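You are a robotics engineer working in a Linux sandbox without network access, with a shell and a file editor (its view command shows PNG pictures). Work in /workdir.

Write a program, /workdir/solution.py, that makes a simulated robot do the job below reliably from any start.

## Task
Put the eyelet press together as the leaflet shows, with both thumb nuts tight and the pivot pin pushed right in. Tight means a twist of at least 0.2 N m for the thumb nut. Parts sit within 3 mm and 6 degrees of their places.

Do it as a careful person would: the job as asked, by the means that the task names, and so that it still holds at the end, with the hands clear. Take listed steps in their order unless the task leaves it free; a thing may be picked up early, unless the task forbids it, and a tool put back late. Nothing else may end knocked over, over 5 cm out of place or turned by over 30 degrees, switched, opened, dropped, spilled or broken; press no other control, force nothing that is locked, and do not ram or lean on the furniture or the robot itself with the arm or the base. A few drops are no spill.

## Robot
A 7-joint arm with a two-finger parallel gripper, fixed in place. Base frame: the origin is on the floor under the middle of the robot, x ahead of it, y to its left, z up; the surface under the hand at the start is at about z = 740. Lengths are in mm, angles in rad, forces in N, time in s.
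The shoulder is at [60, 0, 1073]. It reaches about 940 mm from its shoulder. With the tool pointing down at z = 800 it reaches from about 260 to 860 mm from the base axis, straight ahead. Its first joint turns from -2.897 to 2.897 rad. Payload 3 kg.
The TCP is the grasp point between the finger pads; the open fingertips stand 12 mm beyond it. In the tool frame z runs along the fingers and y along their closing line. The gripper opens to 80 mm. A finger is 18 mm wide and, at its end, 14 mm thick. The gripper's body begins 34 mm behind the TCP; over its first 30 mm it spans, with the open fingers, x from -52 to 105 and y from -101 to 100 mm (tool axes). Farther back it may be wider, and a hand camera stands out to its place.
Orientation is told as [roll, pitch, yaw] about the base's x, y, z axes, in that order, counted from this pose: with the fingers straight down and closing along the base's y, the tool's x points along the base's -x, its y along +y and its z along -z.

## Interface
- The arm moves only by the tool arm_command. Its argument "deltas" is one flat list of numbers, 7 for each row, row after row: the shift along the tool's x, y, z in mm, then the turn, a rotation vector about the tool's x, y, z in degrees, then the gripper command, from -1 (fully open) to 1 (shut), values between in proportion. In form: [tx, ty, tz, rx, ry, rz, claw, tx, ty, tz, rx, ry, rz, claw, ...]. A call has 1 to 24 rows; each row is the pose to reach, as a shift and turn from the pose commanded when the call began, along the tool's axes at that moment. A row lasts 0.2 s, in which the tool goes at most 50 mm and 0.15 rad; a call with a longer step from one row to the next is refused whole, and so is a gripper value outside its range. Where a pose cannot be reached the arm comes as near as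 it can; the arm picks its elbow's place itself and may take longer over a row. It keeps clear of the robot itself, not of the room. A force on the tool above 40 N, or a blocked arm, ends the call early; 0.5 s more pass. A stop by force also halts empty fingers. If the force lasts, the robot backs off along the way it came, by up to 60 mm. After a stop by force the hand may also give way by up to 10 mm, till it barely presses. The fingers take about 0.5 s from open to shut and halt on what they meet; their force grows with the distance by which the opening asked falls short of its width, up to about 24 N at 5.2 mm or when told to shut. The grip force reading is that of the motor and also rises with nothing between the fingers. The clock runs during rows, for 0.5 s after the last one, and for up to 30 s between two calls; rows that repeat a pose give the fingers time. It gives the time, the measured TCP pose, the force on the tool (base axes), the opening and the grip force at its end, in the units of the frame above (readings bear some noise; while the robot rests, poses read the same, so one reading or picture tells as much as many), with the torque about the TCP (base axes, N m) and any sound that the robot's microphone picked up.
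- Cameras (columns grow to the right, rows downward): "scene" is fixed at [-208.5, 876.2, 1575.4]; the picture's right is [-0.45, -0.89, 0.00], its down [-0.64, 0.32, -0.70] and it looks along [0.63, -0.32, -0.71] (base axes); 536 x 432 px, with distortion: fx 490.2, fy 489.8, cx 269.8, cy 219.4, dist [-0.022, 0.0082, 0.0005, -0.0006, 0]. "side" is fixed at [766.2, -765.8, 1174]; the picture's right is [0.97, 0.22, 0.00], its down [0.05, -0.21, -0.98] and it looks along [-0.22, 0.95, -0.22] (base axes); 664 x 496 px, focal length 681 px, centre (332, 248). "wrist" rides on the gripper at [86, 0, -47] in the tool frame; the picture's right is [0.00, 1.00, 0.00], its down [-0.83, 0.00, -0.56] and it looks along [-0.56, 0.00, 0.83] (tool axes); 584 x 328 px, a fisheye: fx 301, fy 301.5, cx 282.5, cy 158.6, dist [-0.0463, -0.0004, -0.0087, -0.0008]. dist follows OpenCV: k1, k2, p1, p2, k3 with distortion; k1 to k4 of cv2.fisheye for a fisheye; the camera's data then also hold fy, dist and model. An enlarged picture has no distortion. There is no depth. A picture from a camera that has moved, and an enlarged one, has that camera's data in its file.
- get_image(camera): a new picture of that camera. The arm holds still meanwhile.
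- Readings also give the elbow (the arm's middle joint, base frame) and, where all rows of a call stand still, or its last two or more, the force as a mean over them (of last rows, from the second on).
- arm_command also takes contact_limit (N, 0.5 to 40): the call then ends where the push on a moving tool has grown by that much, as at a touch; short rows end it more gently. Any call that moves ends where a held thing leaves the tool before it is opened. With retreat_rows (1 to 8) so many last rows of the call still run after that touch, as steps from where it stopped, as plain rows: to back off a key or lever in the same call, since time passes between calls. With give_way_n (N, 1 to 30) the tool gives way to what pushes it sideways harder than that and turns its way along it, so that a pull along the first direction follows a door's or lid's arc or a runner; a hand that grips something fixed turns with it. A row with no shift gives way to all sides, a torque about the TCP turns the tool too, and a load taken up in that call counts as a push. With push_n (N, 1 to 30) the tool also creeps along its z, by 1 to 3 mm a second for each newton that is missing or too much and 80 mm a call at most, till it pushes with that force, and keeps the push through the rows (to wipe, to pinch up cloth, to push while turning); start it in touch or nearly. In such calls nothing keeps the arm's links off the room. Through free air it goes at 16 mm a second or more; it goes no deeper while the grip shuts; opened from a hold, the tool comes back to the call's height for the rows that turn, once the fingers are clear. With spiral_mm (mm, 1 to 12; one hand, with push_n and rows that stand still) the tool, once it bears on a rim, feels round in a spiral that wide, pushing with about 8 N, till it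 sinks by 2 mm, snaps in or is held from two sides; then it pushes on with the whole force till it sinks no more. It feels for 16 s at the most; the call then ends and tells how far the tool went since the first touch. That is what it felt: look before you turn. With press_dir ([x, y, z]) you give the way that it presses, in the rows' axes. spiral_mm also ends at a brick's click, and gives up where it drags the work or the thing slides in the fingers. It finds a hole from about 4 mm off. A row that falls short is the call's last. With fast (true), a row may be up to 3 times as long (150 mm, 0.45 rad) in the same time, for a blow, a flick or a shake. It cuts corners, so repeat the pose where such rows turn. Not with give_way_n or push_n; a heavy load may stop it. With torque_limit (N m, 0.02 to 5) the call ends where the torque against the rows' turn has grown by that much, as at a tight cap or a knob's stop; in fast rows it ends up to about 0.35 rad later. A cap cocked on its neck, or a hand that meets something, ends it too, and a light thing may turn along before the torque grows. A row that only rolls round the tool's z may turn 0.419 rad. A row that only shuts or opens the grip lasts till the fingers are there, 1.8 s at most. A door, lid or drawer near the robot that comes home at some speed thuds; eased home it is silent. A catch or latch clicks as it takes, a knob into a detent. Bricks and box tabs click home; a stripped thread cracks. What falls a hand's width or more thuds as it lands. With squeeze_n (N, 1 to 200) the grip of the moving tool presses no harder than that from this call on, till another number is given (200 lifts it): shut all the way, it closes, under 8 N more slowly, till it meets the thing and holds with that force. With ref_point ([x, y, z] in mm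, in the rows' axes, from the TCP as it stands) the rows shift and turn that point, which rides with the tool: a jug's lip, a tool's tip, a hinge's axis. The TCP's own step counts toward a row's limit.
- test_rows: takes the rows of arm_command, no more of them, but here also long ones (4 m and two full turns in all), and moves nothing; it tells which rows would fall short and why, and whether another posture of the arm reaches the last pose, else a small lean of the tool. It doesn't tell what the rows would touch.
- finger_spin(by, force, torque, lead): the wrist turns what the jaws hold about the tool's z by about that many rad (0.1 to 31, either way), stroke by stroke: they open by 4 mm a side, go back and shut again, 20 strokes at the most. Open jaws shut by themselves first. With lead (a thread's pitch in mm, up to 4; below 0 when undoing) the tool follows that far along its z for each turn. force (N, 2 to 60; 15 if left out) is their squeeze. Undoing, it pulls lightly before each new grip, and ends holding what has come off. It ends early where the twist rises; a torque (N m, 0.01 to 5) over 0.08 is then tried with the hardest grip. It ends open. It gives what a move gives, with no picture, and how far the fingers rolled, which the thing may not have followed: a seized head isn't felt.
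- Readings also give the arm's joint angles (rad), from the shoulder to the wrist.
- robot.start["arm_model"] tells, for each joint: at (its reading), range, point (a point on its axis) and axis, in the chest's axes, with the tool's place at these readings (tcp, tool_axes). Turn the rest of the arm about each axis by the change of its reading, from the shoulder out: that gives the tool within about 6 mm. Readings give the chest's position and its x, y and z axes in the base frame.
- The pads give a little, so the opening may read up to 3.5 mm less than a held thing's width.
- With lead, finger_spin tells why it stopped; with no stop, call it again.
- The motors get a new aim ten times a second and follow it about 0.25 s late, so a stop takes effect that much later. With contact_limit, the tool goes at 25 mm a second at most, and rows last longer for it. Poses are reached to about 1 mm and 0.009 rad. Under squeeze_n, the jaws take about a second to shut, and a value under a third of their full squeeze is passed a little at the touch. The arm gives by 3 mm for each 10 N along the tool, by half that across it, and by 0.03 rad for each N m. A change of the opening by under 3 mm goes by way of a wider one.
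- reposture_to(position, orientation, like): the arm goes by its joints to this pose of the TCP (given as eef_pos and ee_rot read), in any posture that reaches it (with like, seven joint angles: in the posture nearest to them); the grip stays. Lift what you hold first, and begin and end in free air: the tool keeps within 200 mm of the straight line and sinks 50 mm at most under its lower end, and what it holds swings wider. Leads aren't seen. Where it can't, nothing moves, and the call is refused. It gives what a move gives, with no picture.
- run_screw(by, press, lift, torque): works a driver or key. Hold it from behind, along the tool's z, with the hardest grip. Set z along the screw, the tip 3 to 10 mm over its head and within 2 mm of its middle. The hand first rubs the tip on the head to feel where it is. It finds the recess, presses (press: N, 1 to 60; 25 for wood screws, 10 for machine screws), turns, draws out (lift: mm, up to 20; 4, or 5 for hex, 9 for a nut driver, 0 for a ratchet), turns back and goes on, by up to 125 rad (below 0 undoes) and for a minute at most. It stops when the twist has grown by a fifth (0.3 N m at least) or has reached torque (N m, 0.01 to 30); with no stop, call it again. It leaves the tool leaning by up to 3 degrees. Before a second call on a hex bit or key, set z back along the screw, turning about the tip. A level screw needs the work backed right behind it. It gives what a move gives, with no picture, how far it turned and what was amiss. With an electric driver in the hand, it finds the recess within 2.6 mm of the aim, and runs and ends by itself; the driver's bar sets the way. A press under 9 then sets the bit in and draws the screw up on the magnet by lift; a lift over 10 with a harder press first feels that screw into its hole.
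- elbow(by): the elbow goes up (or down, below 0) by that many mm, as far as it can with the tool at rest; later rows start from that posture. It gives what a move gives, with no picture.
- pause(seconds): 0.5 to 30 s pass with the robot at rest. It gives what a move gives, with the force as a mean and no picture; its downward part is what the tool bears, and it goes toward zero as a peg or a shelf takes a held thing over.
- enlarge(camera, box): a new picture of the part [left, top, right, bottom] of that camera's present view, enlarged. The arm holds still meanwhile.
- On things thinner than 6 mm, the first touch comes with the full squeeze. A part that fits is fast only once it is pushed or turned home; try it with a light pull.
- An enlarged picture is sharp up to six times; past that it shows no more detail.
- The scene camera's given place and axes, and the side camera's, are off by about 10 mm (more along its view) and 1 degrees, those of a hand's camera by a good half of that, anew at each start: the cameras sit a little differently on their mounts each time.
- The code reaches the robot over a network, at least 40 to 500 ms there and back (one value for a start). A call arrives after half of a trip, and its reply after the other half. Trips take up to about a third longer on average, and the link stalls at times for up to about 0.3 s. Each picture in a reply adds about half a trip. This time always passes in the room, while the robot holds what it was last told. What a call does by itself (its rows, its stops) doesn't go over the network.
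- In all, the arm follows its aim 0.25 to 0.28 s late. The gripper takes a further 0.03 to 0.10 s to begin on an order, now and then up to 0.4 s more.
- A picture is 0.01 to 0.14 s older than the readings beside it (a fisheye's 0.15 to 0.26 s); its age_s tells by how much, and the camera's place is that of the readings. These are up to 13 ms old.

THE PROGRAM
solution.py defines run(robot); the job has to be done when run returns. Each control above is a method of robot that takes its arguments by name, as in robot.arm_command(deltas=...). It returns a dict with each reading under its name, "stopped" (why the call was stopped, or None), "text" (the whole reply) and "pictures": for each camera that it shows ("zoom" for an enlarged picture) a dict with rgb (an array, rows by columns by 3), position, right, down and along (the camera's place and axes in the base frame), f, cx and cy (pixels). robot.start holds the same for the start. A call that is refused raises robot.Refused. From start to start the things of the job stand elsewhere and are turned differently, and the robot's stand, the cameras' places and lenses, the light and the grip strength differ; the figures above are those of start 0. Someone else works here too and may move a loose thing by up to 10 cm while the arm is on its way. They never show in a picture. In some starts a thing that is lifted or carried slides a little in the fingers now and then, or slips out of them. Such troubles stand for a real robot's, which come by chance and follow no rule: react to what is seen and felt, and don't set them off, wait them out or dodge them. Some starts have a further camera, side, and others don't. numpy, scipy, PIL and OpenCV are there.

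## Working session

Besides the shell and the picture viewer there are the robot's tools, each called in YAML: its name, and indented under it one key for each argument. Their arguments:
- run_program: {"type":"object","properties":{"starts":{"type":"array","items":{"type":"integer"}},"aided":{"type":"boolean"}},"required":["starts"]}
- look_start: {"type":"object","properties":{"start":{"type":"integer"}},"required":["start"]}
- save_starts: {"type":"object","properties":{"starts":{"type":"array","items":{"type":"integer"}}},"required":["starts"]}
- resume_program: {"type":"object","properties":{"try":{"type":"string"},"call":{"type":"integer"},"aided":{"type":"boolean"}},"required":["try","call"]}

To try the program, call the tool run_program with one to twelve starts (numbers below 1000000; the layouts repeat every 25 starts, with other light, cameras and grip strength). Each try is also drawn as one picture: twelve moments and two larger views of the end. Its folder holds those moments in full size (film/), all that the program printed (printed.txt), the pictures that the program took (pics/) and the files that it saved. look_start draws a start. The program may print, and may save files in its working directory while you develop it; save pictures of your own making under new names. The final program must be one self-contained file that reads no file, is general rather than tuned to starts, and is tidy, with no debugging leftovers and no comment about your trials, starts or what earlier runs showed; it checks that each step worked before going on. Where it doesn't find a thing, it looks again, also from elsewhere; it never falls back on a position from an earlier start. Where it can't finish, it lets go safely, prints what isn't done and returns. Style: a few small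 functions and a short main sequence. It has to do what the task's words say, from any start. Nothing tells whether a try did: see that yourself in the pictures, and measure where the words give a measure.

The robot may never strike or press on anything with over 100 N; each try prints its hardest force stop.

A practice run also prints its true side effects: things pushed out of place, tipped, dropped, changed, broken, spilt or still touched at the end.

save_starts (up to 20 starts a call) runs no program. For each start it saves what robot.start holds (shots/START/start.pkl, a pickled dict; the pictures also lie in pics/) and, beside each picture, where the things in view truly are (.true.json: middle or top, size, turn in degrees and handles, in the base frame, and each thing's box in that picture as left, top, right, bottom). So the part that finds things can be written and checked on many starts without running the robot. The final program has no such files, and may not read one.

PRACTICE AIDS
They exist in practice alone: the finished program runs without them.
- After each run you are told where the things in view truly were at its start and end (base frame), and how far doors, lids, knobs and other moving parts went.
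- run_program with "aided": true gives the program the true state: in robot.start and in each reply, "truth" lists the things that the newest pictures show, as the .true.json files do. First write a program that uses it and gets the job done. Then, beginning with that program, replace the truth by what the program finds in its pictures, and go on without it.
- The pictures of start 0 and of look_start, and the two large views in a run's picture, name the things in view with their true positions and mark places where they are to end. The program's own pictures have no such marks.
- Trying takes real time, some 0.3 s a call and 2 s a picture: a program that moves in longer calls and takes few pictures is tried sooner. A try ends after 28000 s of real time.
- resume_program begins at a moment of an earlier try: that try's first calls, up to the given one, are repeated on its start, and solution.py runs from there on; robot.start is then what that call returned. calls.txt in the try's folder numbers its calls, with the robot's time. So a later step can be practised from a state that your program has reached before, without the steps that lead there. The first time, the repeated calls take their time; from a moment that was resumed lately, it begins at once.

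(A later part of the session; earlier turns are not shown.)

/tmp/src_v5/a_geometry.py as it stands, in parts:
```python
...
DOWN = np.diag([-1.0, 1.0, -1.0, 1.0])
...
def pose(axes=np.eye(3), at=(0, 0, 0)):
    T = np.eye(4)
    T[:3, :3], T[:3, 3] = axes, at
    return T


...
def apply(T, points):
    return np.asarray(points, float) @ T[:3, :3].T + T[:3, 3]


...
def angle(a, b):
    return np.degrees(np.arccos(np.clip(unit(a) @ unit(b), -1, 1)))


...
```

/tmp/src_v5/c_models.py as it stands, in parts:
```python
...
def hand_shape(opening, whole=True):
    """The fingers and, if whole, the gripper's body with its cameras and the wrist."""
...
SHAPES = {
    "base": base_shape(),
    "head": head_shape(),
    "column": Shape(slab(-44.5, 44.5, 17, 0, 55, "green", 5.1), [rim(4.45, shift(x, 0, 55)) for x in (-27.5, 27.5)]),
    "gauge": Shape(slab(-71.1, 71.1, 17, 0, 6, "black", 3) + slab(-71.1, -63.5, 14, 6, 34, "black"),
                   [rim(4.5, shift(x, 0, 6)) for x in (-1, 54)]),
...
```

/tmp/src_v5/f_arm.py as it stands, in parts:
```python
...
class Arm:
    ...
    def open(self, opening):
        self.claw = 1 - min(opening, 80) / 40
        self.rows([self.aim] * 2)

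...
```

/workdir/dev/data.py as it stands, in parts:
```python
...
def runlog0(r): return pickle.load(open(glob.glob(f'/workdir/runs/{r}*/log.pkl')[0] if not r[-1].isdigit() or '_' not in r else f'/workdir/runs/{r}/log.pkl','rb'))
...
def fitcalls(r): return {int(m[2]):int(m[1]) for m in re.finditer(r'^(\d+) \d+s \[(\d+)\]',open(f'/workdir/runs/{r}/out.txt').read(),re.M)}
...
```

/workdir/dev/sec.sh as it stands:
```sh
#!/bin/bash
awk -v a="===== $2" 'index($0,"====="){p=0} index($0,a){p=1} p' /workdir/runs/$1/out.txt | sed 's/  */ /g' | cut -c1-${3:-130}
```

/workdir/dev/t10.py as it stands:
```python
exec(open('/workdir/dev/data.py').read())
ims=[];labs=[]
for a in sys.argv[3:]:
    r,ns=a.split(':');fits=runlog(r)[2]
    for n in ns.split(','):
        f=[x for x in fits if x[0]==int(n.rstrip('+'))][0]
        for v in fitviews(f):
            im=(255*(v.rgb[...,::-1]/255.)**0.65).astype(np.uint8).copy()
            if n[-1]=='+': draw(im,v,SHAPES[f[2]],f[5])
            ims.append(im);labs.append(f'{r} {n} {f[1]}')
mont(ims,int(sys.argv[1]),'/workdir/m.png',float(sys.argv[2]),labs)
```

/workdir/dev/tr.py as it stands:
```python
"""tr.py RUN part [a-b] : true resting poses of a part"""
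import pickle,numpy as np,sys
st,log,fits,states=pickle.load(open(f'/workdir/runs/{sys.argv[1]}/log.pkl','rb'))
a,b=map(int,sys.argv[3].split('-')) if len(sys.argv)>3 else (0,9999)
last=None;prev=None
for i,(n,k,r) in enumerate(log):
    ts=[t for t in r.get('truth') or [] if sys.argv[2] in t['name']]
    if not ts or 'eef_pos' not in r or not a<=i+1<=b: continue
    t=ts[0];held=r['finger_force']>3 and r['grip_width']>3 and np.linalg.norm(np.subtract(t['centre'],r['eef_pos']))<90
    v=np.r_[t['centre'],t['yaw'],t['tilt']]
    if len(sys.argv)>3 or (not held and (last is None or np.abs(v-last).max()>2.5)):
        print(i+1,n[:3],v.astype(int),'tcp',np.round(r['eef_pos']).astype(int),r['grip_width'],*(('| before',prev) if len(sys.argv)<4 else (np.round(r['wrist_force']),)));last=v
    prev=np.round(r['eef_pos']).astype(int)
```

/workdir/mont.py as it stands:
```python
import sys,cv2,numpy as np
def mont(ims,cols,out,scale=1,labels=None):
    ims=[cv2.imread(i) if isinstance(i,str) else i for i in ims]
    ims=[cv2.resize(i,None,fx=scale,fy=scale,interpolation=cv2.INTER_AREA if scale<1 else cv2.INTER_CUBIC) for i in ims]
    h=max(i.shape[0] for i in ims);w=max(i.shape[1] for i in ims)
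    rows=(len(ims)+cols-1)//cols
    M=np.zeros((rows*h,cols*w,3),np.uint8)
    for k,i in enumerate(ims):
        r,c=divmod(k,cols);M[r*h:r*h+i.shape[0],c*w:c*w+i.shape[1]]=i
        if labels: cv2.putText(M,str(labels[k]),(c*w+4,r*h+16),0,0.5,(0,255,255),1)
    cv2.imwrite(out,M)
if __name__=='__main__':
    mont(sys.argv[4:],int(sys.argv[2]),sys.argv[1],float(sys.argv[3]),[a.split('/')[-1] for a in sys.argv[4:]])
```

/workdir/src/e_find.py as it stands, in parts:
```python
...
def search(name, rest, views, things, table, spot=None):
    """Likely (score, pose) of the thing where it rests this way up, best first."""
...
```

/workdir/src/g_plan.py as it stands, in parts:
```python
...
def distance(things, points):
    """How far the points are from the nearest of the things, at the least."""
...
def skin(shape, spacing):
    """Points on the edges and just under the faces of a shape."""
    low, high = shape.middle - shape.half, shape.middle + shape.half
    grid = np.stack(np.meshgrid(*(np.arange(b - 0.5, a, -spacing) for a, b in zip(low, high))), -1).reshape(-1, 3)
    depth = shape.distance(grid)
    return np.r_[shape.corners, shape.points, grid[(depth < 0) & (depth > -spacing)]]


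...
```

```bash
cd /workdir && f(){ sh dev/sec.sh $1 "$2" 125 | grep -v "search\|identify\|last " | head -$3; }; f 020_start55 head 24; f 020_start55 head 90 | grep -A14 "not go in";  f 020_start61 gauge 40 | grep -A22 CHAOS; python dev/tr.py 020_start61 gauge | head -6;  python dev/tr.py 020_start65 column | head -4
```

```text
210 483s ===== head real 749
214 490s [31] locate head score 0.51 moved [-0.07 -1.57 -0.01] [ 0.01 0. -0.16]
214 490s plan head seat cost 3.0 0.12 0.24 slant (0, 0) at [ 1.91 0. 27.83] z [-0.17 0. -0.98] x [ 0.98 -0. -0.17]
224 515s down [-0.85 0.16 -0.93]
226 519s lifted 34 33.7 34.7
229 525s [33] press base score 0.36 moved [0.24 0.79 0.02] [ 0.01 -0. -0.01]
230 525s [34] hold head score 0.34 moved [ 0.88 -0.03 5.65] [-0.06 2.03 -0.14]
234 537s [35] hold head score 0.04 moved [-0.01 0.01 -0.02] [-0.02 -0. 0.43]
240 547s sink [-2.32 0.22 43.32] [-2.2 0. -2.59] 0.11
241 549s sink [-4.67 0.17 41.22] [-2.53 0.43 -1.59] 0.18
242 551s sink [-6.88 -0.29 39.33] [-1.06 -1.01 -3.8 ] 0.15
243 557s sink [-13.19 -0.12 32.34] [-4.89 -0.63 -2.49] 0.1
244 562s sink [-10.79 0.02 29.12] [ 0.58 -0.8 -0.6 ] 7.11
245 568s sink [-10.79 0.02 29.12] [-0.36 -0.02 -0.2 ] 7.11
246 568s [36] hold head score 0.03 moved [-0.05 0.01 0.01] [0. 0.01 0.36]
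249 576s sink [-13.05 -0.91 29.05] [0.42 0.91 0.8 ] 0.04
250 576s [37] hold head score 0.02 moved [-0.14 -0. -0.07] [0.02 0.02 0.12]
253 585s sink [-13.31 -1.7 29.25] [ 1.33 -0.89 -0.3 ] 0.03
256 593s sink [-13.37 -1.2 29.25] [-0.1 -0.17 -1.5 ] 0.03
259 602s sink [-13.82 -0.35 29.55] [ 1.7 -0.65 -1.5 ] 0.15
260 608s sink [-13.46 -0.33 29.35] [ 0.29 1.1 -0.2 ] 0.36
263 616s sink [-13.48 -1.35 29.25] [ 0.48 -0.17 -0.3 ] 0.18
264 622s sink [-13.48 -1.35 29.25] [ 0.44 -0.03 -2.2 ] 0.18
267 630s sink [-13.58 -3.13 29.34] [ 0.75 0.49 -0.7 ] 0.33
334 831s TROUBLE head it does not go in
337 841s TROUBLE head it is not in the fingers
342 853s [41] locate head score 0.01 moved [0.06 2.17 0. ] [-0. 0. -0.47]
352 885s [43] locate head score 0.38 moved [ 0.28 -0.36 0.72] [-0.4 0.51 0.26]
352 885s plan head table cost 6.78 0.38 9.13 slant (0, 0) at [-36.5 -8.46 51.08] z [ 0. 0.94 -0.34] x [-0. -0.34 -0.94]
359 922s down [ 0.19 -0.77 0.2 ]
361 926s lifted 40 40.1 35.2
366 939s [45] hold head score 0.4 moved [ 0.3 0.08 -0.44] [ 0.12 -0.08 0.21]
372 953s set down [-0.11 0.1 0.31]
380 967s [46] locate head score 0.05 moved [ 0.47 1.31 -4.55] [-5.41 -2.28 0.84]
390 995s [48] locate head score 0.57 moved [ 0.14 0.25 -0.05] [-0. 0.01 -0.05]
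390 995s plan head seat cost 2.22 0.33 0.55 slant (0, 0) at [-2.55 0. 29.22] z [-0.34 0. -0.94] x [-0.94 0. 0.34]
396 1014s down [-0.12 0.05 -0.54]
398 1019s TROUBLE head it is not in the fingers
404 1030s [50] locate head score 0.52 moved [ 0.89 -2.89 -0.25] [ 0. -0. -0.12]
252 547s TROUBLE CHAOS drop gauge 20 34.62
254 550s TROUBLE gauge it is not in the fingers
260 560s [40] locate gauge score 0.05 moved [-0.58 2.02 -2.34] [ 1.3 -0.2 0.73]
278 642s [46] locate gauge score 0.48 moved [ 0.35 -0.43 1.21] [-0.49 0.49 0.17]
278 642s plan gauge seat cost 3.72 0.54 0.31 slant (0, 0) at [-67.3 0. 29. ] z [ 0. 0. -1.] x [-1. 0. 0.]
286 661s down [-0.05 1.26 -0.8 ]
288 665s lifted 28.0 27.5 33.4
292 673s [48] press base score 0.37 moved [0.73 0.16 0.04] [-0.01 -0.01 0.01]
293 673s [49] hold gauge score 0.43 moved [-0.18 -0.8 -0.9 ] [ 0.14 -0.24 0.63]
296 681s [50] press base score 0.43 moved [-0.66 0.46 0.01] [ 0. 0. -0.08]
297 681s [51] hold gauge score 0.44 moved [ 0.08 0.01 -0.08] [ 0.02 -0.04 -0.01]
303 690s sink [-0.05 -0.17 96.84] [ 0.01 0.82 -0.7 ] 0.28
304 695s sink [ 0.08 -0.1 59.64] [-0.23 0.97 -0.6 ] 0.28
305 700s sink [ 0. -0.11 23.74] [-0.25 -0.68 -0. ] 0.28
306 706s sink [-0.01 -0.08 1.73] [-1.22 -0.49 3.1 ] 0.27
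307 708s sink [-0.01 -0.08 1.73] [-0.6 -1.38 5.4 ] 0.27
315 722s [52] seated gauge score 0.51 moved [-0.54 -0.49 0.16] [-0.08 0.18 0.02]
1 rep [590 470 769  79   7] tcp [ 555 -358 1100] 80.1 | before None
253 arm [621 447 765  54  16] tcp [592 485 828] 79.9 | before [593 486 829]
308 arm [593 152 775 -13   0] tcp [528 167 787] 40.4 | before [528 167 787]
1 rep [443 677 771 151   0] tcp [ 531  -49 1132] 79.8 | before None
234 arm [416 717 761 134  90] tcp [444 676 839] 79.9 | before [444 676 839]
335 arm [418 720 761 135  90] tcp [443 692 776] 67.0 | before [443 692 776]
382 arm [515 123 757 -35  90] tcp [495 137 817] 66.7 | before [495 136 817]
```

```bash
cd /workdir && cat > dev/t23.py <<'E'
"""model clearance at each 'down' that fell short"""
exec(open('/workdir/dev/data.py').read())
for d in sorted(glob.glob(f'/workdir/runs/{sys.argv[1]}*/out.txt')):
    r=d.split('/')[-2];L=None
    for m in re.finditer(r'^(\d+) \d+s +down \[(.*)\]',open(d).read(),re.M):
        ms=np.array(m[2].split(),float);c=int(m[1])
        if L is None: L=runlog0(r);C=fitcalls(r)
        rd=L[1][c-1][2];T=pose(Rotation.from_euler("xyz",rd["ee_rot"]).as_matrix(),rd['eef_pos'])@DOWN
        if not rd['stopped'] and angle(T[:3,2],-Z)<45: continue
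        f=L[2][max(n for n in C if C[n]<=c)];H=hand_shape(round(rd['grip_width']))
        low=[(apply(T,s.corners)[:,2].min()-740,k) for k,s in enumerate(H.solids)]
        pts=skin(H,5);near=min((SHAPES[n].distance(apply(inv(U)@T,pts)).min(),n) for n,U in f[7].items() if n!=f[2])
        F,M=np.array(rd['wrist_force']),np.array(rd['wrist_torque'])
        print(r,c,f[2],'STOP' if rd['stopped'] else 'ok',ms.round(1),'lean',round(angle(T[:3,2],-Z)),'xz',T[2,0].round(2),'fing',round(min(low[:6])[0],1),'body',np.round(min(low[6:]),1),round(near[0],1),near[1],'F',(F@T[:3,:3]).round(0),'M',(M@T[:3,:3]).round(2))
E
python dev/t23.py "0[12][890]" | cut -c1-170 | awk '{k=$1 $3; if(n[k]++<3)print}'; python dev/t10.py 3 0.7 020_start55:34+,35+,36
```

```text
018_start27 518 ram STOP [ 4.9 -0.1 -3.6] lean 58 xz 0.84 fing 7.4 body [-1.  7.] 49.2 wide tray F [-1.  1. -0.] M [-0.01 -0.05 -0.01]
018_start27 533 ram STOP [ 5.   0.2 -3.3] lean 58 xz 0.84 fing 7.4 body [-1.  7.] 49.3 wide tray F [-0. -0. -0.] M [-0.04 -0.01 -0.02]
018_start27 547 ram STOP [ 5.2  0.1 -2.5] lean 58 xz 0.84 fing 7.0 body [-1.3  7. ] 49.0 wide tray F [-0.  0.  0.] M [ 0.02 -0.01 -0.01]
018_start30 578 ram STOP [ 0.9 -0.5 -0.6] lean 54 xz 0.81 fing 3.4 body [-1.2  7. ] 32.5 wide tray F [ 1. -0. -1.] M [-0.01 -0.08  0.04]
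018_start31 487 ram STOP [ 2.1 -0.2 -1.1] lean 56 xz 0.83 fing 4.5 body [-1.4  7. ] 15.4 narrow tray F [-1.  0. -0.] M [0.01 0.03 0.02]
018_start31 520 ram ok [ 0.1  0.6 -0.8] lean 56 xz 0.83 fing 5.4 body [-1.  7.] 14.4 narrow tray F [-0.  0.  1.] M [-0.02  0.02 -0.01]
018_start38 446 spring ok [-0.9 -0.5  0. ] lean 50 xz 0.76 fing 9.0 body [9.6 7. ] 7.4 narrow tray F [ 0. -0.  1.] M [ 0.   -0.03 -0.01]
018_start38 545 ram STOP [ 4.6 -0.3 -2.9] lean 57 xz 0.84 fing 6.6 body [-1.  7.] 20.9 wide tray F [ 2.  2. -2.] M [ 0.04 -0.22 -0.1 ]
018_start38 564 ram STOP [ 3.7 -0.4 -2.5] lean 58 xz 0.85 fing 7.5 body [-1.3  7. ] 21.5 wide tray F [ 1.  1. -0.] M [ 0.07 -0.11 -0.04]
018_start38 583 ram STOP [ 4.3 -0.7 -3.5] lean 57 xz 0.83 fing 5.8 body [-1.2  7. ] 23.2 wide tray F [ 1.  1. -2.] M [ 0.08 -0.15  0.01]
018_start42 581 ram STOP [ 3.6 -0.1 -1.3] lean 56 xz 0.83 fing 6.0 body [-1.1  7. ] 68.4 wide tray F [-1.  1. -0.] M [-0.02  0.02  0.01]
018_start45 562 ram STOP [ 3.1  0.3 -1.3] lean 56 xz 0.83 fing 5.7 body [-1.  7.] 29.4 base F [ 1.  0. -1.] M [ 0.05 -0.11 -0.04]
019_start25 188 column STOP [ 14.7  -9.  -17. ] lean 45 xz 0.6 fing 29.5 body [35.  6.] 33.0 head F [ 3.  0. -2.] M [-0.04  0.01 -0.04]
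019_start25 204 column STOP [-10.5   8.4 -18.2] lean 36 xz -0.47 fing 29.0 body [36.6  8. ] 25.9 wide tray F [-1. -1. -2.] M [ 0.04  0.02 -0.05]
019_start25 218 column STOP [ 13.   -5.8 -11.2] lean 53 xz 0.72 fing 28.9 body [28.2  6. ] 28.3 wide tray F [-1. -0. -0.] M [ 0.03  0.   -0.02]
019_start25 748 ram STOP [ 0.3 -0.  -1.4] lean 57 xz 0.84 fing 6.2 body [-1.2  7. ] 4.6 lever F [ 1.  0. -1.] M [ 0.01 -0.04 -0.03]
019_start26 129 column STOP [ 0.3  2.4 -6.2] lean 20 xz 0.0 fing 30.7 body [52.9  6. ] 10.2 base F [ 0.  1. -0.] M [ 0.   -0.03  0.04]
019_start26 590 ram ok [-0.6 -0.2  0.2] lean 53 xz 0.8 fing 6.8 body [3.6 7. ] 103.2 wide tray F [-0. -0.  1.] M [ 0.04  0.01 -0.03]
019_start34 510 ram STOP [ 1.8 -0.3 -0.6] lean 56 xz 0.83 fing 5.8 body [-1.2  7. ] 22.4 narrow tray F [ 0. -0. -1.] M [-0.03 -0.07  0.01]
019_start36 544 ram STOP [ 1.7 -0.3 -0.6] lean 21 xz 0.25 fing 1.0 body [23.3  6. ] 51.5 base F [ 0.  1. -0.] M [ 0.01  0.02 -0.05]
019_start52 521 ram ok [-0.1  0.5  0.4] lean 53 xz 0.8 fing 4.7 body [1.5 7. ] 18.1 narrow tray F [ 0.  1. -0.] M [ 0.02 -0.   -0.03]
019_start52 595 pin STOP [ 0.3  0.8 -0.5] lean 32 xz 0.5 fing 5.6 body [25.4  6. ] 2.0 narrow tray F [ 1.  0. -1.] M [-0.02 -0.02  0.01]
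020_start54 222 column ok [ 0.8  0.4 -0.8] lean 50 xz 0.77 fing 14.0 body [14.1  7. ] 44.8 narrow tray F [ 1. -1. -0.] M [ 0.01 -0.02 -0.  ]
020_start54 466 nut 1 ok [-1.  -0.2 -0.7] lean 47 xz 0.73 fing 5.5 body [10.1  7. ] 16.5 narrow tray F [ 0. -1.  0.] M [-0.02  0.01 -0.03]
020_start55 617 ram STOP [ 3.5 -1.8 -2.2] lean 57 xz 0.84 fing 6.2 body [-1.3  7. ] 18.1 narrow tray F [ 1.  1. -1.] M [ 0.01 -0.06 -0.01]
020_start55 640 ram STOP [ 2.4  0.2 -2. ] lean 56 xz 0.83 fing 5.6 body [-1.1  7. ] 19.3 narrow tray F [ 0. -0.  0.] M [0.   0.01 0.  ]
020_start59 617 ram STOP [0.4 0.  0.2] lean 54 xz 0.8 fing 1.8 body [-1.1  7. ] 8.4 column F [ 0. -0. -0.] M [ 0.02 -0.   -0.  ]
020_start60 140 die ok [ 0.1 -0.4  0.1] lean 49 xz 0.75 fing 4.1 body [5.9 7. ] 8.4 nut 1 F [-1. -0.  0.] M [-0.01  0.01  0.01]
020_start60 679 ram STOP [ 2.2  0.  -1.3] lean 57 xz 0.84 fing 6.9 body [-1.2  7. ] 12.0 narrow tray F [-0. -1. -1.] M [ 0.02 -0.04  0.02]
020_start61 535 nut 1 ok [-0.2 -0.1  0.2] lean 46 xz 0.72 fing 5.2 body [11.3  7. ] 16.2 spring F [-0. -0.  0.] M [ 0.01 -0.04 -0.03]
020_start64 127 die ok [-0.   0.2  0.5] lean 51 xz 0.77 fing 5.1 body [4.9 7. ] 2.9 narrow tray F [-0. -0. -0.] M [-0.    0.01 -0.02]
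020_start68 110 die STOP [ 5.3  1.  -6. ] lean 50 xz 0.77 fing 13.4 body [13.4  7. ] 2.0 narrow tray F [ 0. -0.  0.] M [-0.06 -0.03  0.01]
020_start68 128 die ok [-0.8 -0.3  0.6] lean 51 xz 0.77 fing 4.6 body [4.4 7. ] 2.1 narrow tray F [ 0. -0.  0.] M [ 0.   -0.01 -0.01]
020_start68 433 nut 1 ok [-0.2  0.3  0.4] lean 46 xz 0.72 fing 5.2 body [10.8  7. ] 17.5 narrow tray F [-0. -0. -0.] M [-0.03  0.    0.03]
020_start68 597 ram STOP [  3.6  -1.  -19.3] lean 18 xz 0.18 fing 21.2 body [42.8  6. ] -4.6 lever F [-0. -0.  0.] M [-0.03 -0.02  0.03]
020_start68 649 ram STOP [ 4.5 -0.  -2.8] lean 57 xz 0.84 fing 7.1 body [-1.1  7. ] 18.5 narrow tray F [-0.  1.  1.] M [-0.01 -0.05 -0.09]
020_start68 672 ram STOP [ 3.9  0.8 -2.8] lean 57 xz 0.84 fing 6.7 body [-1.  7.] 16.0 narrow tray F [0. 1. 1.] M [-0.05 -0.   -0.04]
```

View /workdir/m.png

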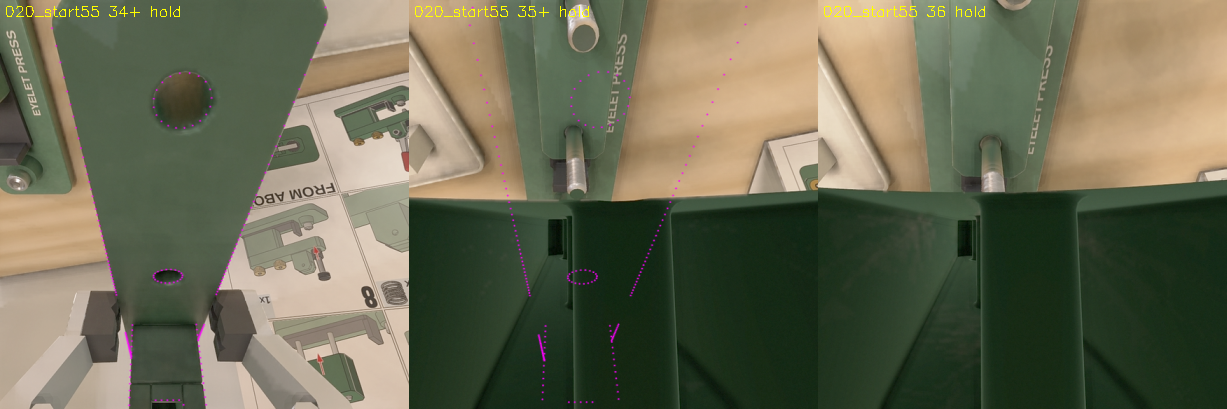

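```bash
cd /workdir && grep -h "last ram" runs/020_start68/out.txt runs/020_start60/out.txt runs/020_start55/out.txt| tr -s ' ' | cut -c1-110| tail -9; cat > dev/t24.py <<'E'
"""mass and centre of held parts"""
exec(open('/workdir/dev/data.py').read())
O={}
for d in sorted(glob.glob(f'/workdir/runs/{sys.argv[1]}*/out.txt')):
    r=d.split('/')[-2];st,log,fits,_=runlog0(r);C=fitcalls(r);seen=set()
    for f in fits:
        if f[1]=='hold' and f[2] not in seen and f[4]>0.2:
            seen.add(f[2]);c=C[f[0]];rd=[l[2] for l in log[:c] if 'wrist_force' in l[2]][-1]
            F,M=np.array(rd['wrist_force']),np.array(rd['wrist_torque']);T=f[5];tcp=apply(inv(T),rd['eef_pos'])
            O.setdefault(f[2],[]).append([F[2],(M@T[:3,:3])[1]*1000,tcp[0],tcp[2]])
for n,a in O.items():
    a=np.array(a);W=-np.median(a[:,0]);print(n,'W',round(W,2),'com x',np.median(a[:,2]+a[:,1]/W).round(1),'centroid',SHAPES[n].centroid,'tcp x',np.unique(a[:,2].round()),'z',np.unique(a[:,3].round()))
E
python dev/t24.py "0[12][90]"; grep -h " hold " runs/01[89]*/out.txt runs/020*/out.txt | python -c "
import sys,re
for l in sys.stdin:
    m=re.search(r'hold (.*) score (\S+) moved \[(.*)\] \[(.*)\]',l);a=[float(x) for x in m[3].split()];b=[float(x) for x in m[4].split()]
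    if max(map(abs,a))>2.4 or float(m[2])<0.17: print(m[1],m[2],[round(x,1) for x in a],b[1],end='; ')
"
```

```text
730 1632s [87] last ram score 0.47 moved [-0.42 0.34 -0.45] [0.07 0.21 0.03]
566 1336s [74] last ram score 0.59 moved [-0.44 0.01 0.37] [-0.25 -2.11 -0.59]
589 1394s [76] last ram score 0.22 moved [ 1.29 -0.43 0.36] [-0.42 -2.48 -0.22]
624 1473s [80] last ram score 0.52 moved [ 1.43 0.4 -0.99] [ 0.26 0.62 -0.1 ]
672 1598s [87] last ram score 0.34 moved [ 0.66 -0.01 -0.71] [ 4.46 -1.17 -1.68]
541 1308s [69] last ram score 0.57 moved [ 1.05 0.4 -0.44] [-0.02 0.04 -0.09]
584 1403s [73] last ram score 0.52 moved [-0.45 -0.15 0.53] [ 0.69 -1.51 0.18]
613 1481s [76] last ram score 0.45 moved [ 0.3 -0.03 -0.32] [-1.81 -3.63 0.12]
633 1532s [78] last ram score 0.47 moved [-0.16 -0.07 -0.22] [-1.39 -3.06 0.08]
gauge 0.44 [0.9, 0.3, 4.8] 4.51; head 0.37 [0.8, 0.0, 3.6] 1.34; ram 0.35 [-3.4, 0.1, 0.1] -2.26; column 0.29 [5.5, -0.2, 2.5] 8.69; head 0.12 [-0.6, -0.0, 9.2] 3.48; lever 0.33 [-0.1, -0.2, 10.1] -0.1; column 0.46 [-3.1, -0.0, 4.3] -4.21; ram 0.32 [-0.1, 0.0, 5.0] 8.14; ram 0.48 [0.3, 0.0, -5.5] -6.76; ram 0.53 [-2.0, 0.1, -3.0] -4.89; column 0.44 [-0.2, -0.1, 6.6] -0.17; head 0.43 [0.2, 0.0, 3.1] -0.2; ram 0.45 [-4.4, 0.3, 1.9] -6.34; ram 0.48 [-2.2, 0.2, 3.0] -4.4; ram 0.31 [-1.4, 1.0, -2.7] 0.11; lever 0.33 [-1.3, 0.5, 2.6] -0.4; die 0.24 [3.2, 0.0, 6.3] 11.55; die 0.26 [4.1, -0.0, -5.0] 15.29; die 0.28 [3.4, 0.1, 5.2] 1.66; die 0.24 [3.1, 0.1, 3.2] 14.77; die 0.11 [4.1, -0.0, 0.2] 1.93; die 0.15 [0.1, -0.0, 0.7] -2.56; Traceback (most recent call last):
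  File "/workdir/dev/t24.py", line 5, in <module>
    r=d.split('/')[-2];st,log,fits,_=runlog0(r);C=fitcalls(r);seen=set()
                       ^^^^^^^^^^^^^
ValueError: not enough values to unpack (expected 4, got 2)
Traceback (most recent call last):
  File "<string>", line 4, in <module>
    m=re.search(r'hold (.*) score (\S+) moved \[(.*)\] \[(.*)\]',l);a=[float(x) for x in m[3].split()];b=[float(x) for x in m[4].split()]
                                                                                         ~^^^
TypeError: 'NoneType' object is not subscriptable
```

```bash
cd /workdir && python dev/t24.py "019"; python dev/t24.py 020 | grep "head\|gauge"; grep -h "\] hold " runs/020*/out.txt | python -c "
import sys,re
for l in sys.stdin:
    m=re.search(r'hold (.*) score (\S+) moved \[(.*)\] \[(.*)\]',l);a=[float(x) for x in m[3].split()];b=[float(x) for x in m[4].split()]
    if max(map(abs,a))>2.4 or float(m[2])<0.17: print(m[1],m[2],[round(x,1) for x in a],b[1],end='; ')
"; for p in die gauge column head nut spring ram lever pin; do grep -h "\] hold $p" runs/01[89]*/out.txt runs/020*/out.txt | sed 's/.*score //' | cut -d' ' -f1 | sort -n | awk -v p=$p '{a[NR]=$1} END{print p,NR,a[1],a[2],a[3],a[int(NR*.1)],a[int(NR/2)]}'; done
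```

```text
lever W 1.2 com x -3.1 centroid [ 7.7  -0.   63.41] tcp x [17. 18. 19. 20.] z [116. 117. 119.]
die W 0.2 com x -65.6 centroid [ 0.   -0.   17.44] tcp x [-2. -1. -0.  1.  2.] z [25. 27. 28. 29. 35.]
gauge W 0.35 com x -14.1 centroid [-14.07  -0.     6.39] tcp x [-74. -72. -69. -68. -67.] z [22. 25. 26. 27. 28. 32. 33.]
column W 4.1 com x -3.1 centroid [-0.  -0.  27.5] tcp x [-31.  -2.  -1.   0.   1.  36.  37.] z [28. 49. 53. 54. 55.]
head W 5.3 com x -8.0 centroid [-6.57 -0.   18.47] tcp x [-25. -23.  -5.  -1.   2.   3.] z [27. 28. 30. 32. 54. 55. 57. 60.]
nut 1 W 0.5 com x 23.7 centroid [-0.  -0.   9.5] tcp x [-2. -1.  0.  1.] z [15. 16. 17. 23. 26.]
nut 2 W 0.3 com x -12.3 centroid [-0.  -0.   9.5] tcp x [-2. -1.  0.  1.] z [16. 17. 18. 24.]
spring W 0.3 com x 57.5 centroid [-0.    0.   10.65] tcp x [-2. -1. -0.  1.  2.] z [19. 20. 21. 22. 23.]
ram W 1.4 com x -5.5 centroid [ -0.    -0.   -14.92] tcp x [-12.  -7.  -6.  -5.   5.   7.  10.] z [-17.   6.   8.   9.  11.  15.  18.]
pin W 0.3 com x -7.5 centroid [-0.   -0.    3.62] tcp x [-12. -11.  10.  11.  13.] z [14. 15. 16. 18.]
gauge W 0.45 com x 8.1 centroid [-14.07  -0.     6.39] tcp x [-74. -73. -68. -67. -66. -29.] z [14. 26. 27. 28. 29. 30. 32.]
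head W 5.1 com x -7.5 centroid [-6.57 -0.   18.47] tcp x [-37. -36. -25. -24. -23.  -3.   1.   3.] z [28. 29. 30. 35. 50. 54. 55. 56. 58.]
gauge 0.15 [-0.5, -0.1, -0.7] -2.75; ram 0.37 [-1.9, 0.0, -4.0] -7.07; head 0.34 [0.9, -0.0, 5.7] 2.03; head 0.04 [-0.0, 0.0, -0.0] -0.0; head 0.03 [-0.1, 0.0, 0.0] 0.01; head 0.02 [-0.1, -0.0, -0.1] 0.02; head 0.02 [-0.1, 0.0, -0.0] 0.01; head 0.02 [-0.1, -0.0, -0.1] 0.02; head 0.03 [-0.1, 0.0, -0.0] 0.02; lever 0.13 [-0.1, -0.3, -0.4] -0.08; lever 0.15 [-0.0, 0.0, -0.0] -0.02; lever 0.15 [-0.0, 0.1, -0.0] -0.01; lever 0.16 [-4.0, 0.4, -5.5] -6.34; column 0.48 [-3.4, 0.1, 3.1] -6.55; ram 0.29 [-2.8, -0.7, 1.0] -3.92; ram 0.32 [-4.8, 0.2, 1.9] -7.13; lever 0.07 [-0.2, -0.0, -0.3] -0.0; lever 0.06 [-0.2, -0.0, -0.3] -0.0; column 0.03 [0.4, -0.1, 11.6] 2.38; lever 0.25 [0.3, 0.3, 3.2] 0.72; lever 0.32 [0.5, -0.2, 6.4] -0.86; ram 0.32 [0.3, -0.0, -6.4] 20.22; pin 0.35 [0.4, 0.2, -3.6] 3.57; die 101 0.11 0.15 0.17 0.21 0.43
gauge 79 0.15 0.17 0.17 0.23 0.38
column 72 0.03 0.29 0.38 0.42 0.51
head 73 0.02 0.02 0.02 0.12 0.42
nut 115 0.38 0.4 0.41 0.49 0.55
spring 64 0.22 0.25 0.26 0.27 0.34
ram 98 0.19 0.22 0.29 0.33 0.46
lever 80 0.06 0.07 0.13 0.25 0.4
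pin 72 0.27 0.33 0.35 0.41 0.55/workdir/dev/t24.py:12: RuntimeWarning: divide by zero encountered in divide
  a=np.array(a);W=-np.median(a[:,0]);print(n,'W',round(W,2),'com x',np.median(a[:,2]+a[:,1]/W).round(1),'centroid',SHAPES[n].centroid,'tcp x',np.unique(a[:,2].round()),'z',np.unique(a[:,3].round()))
```

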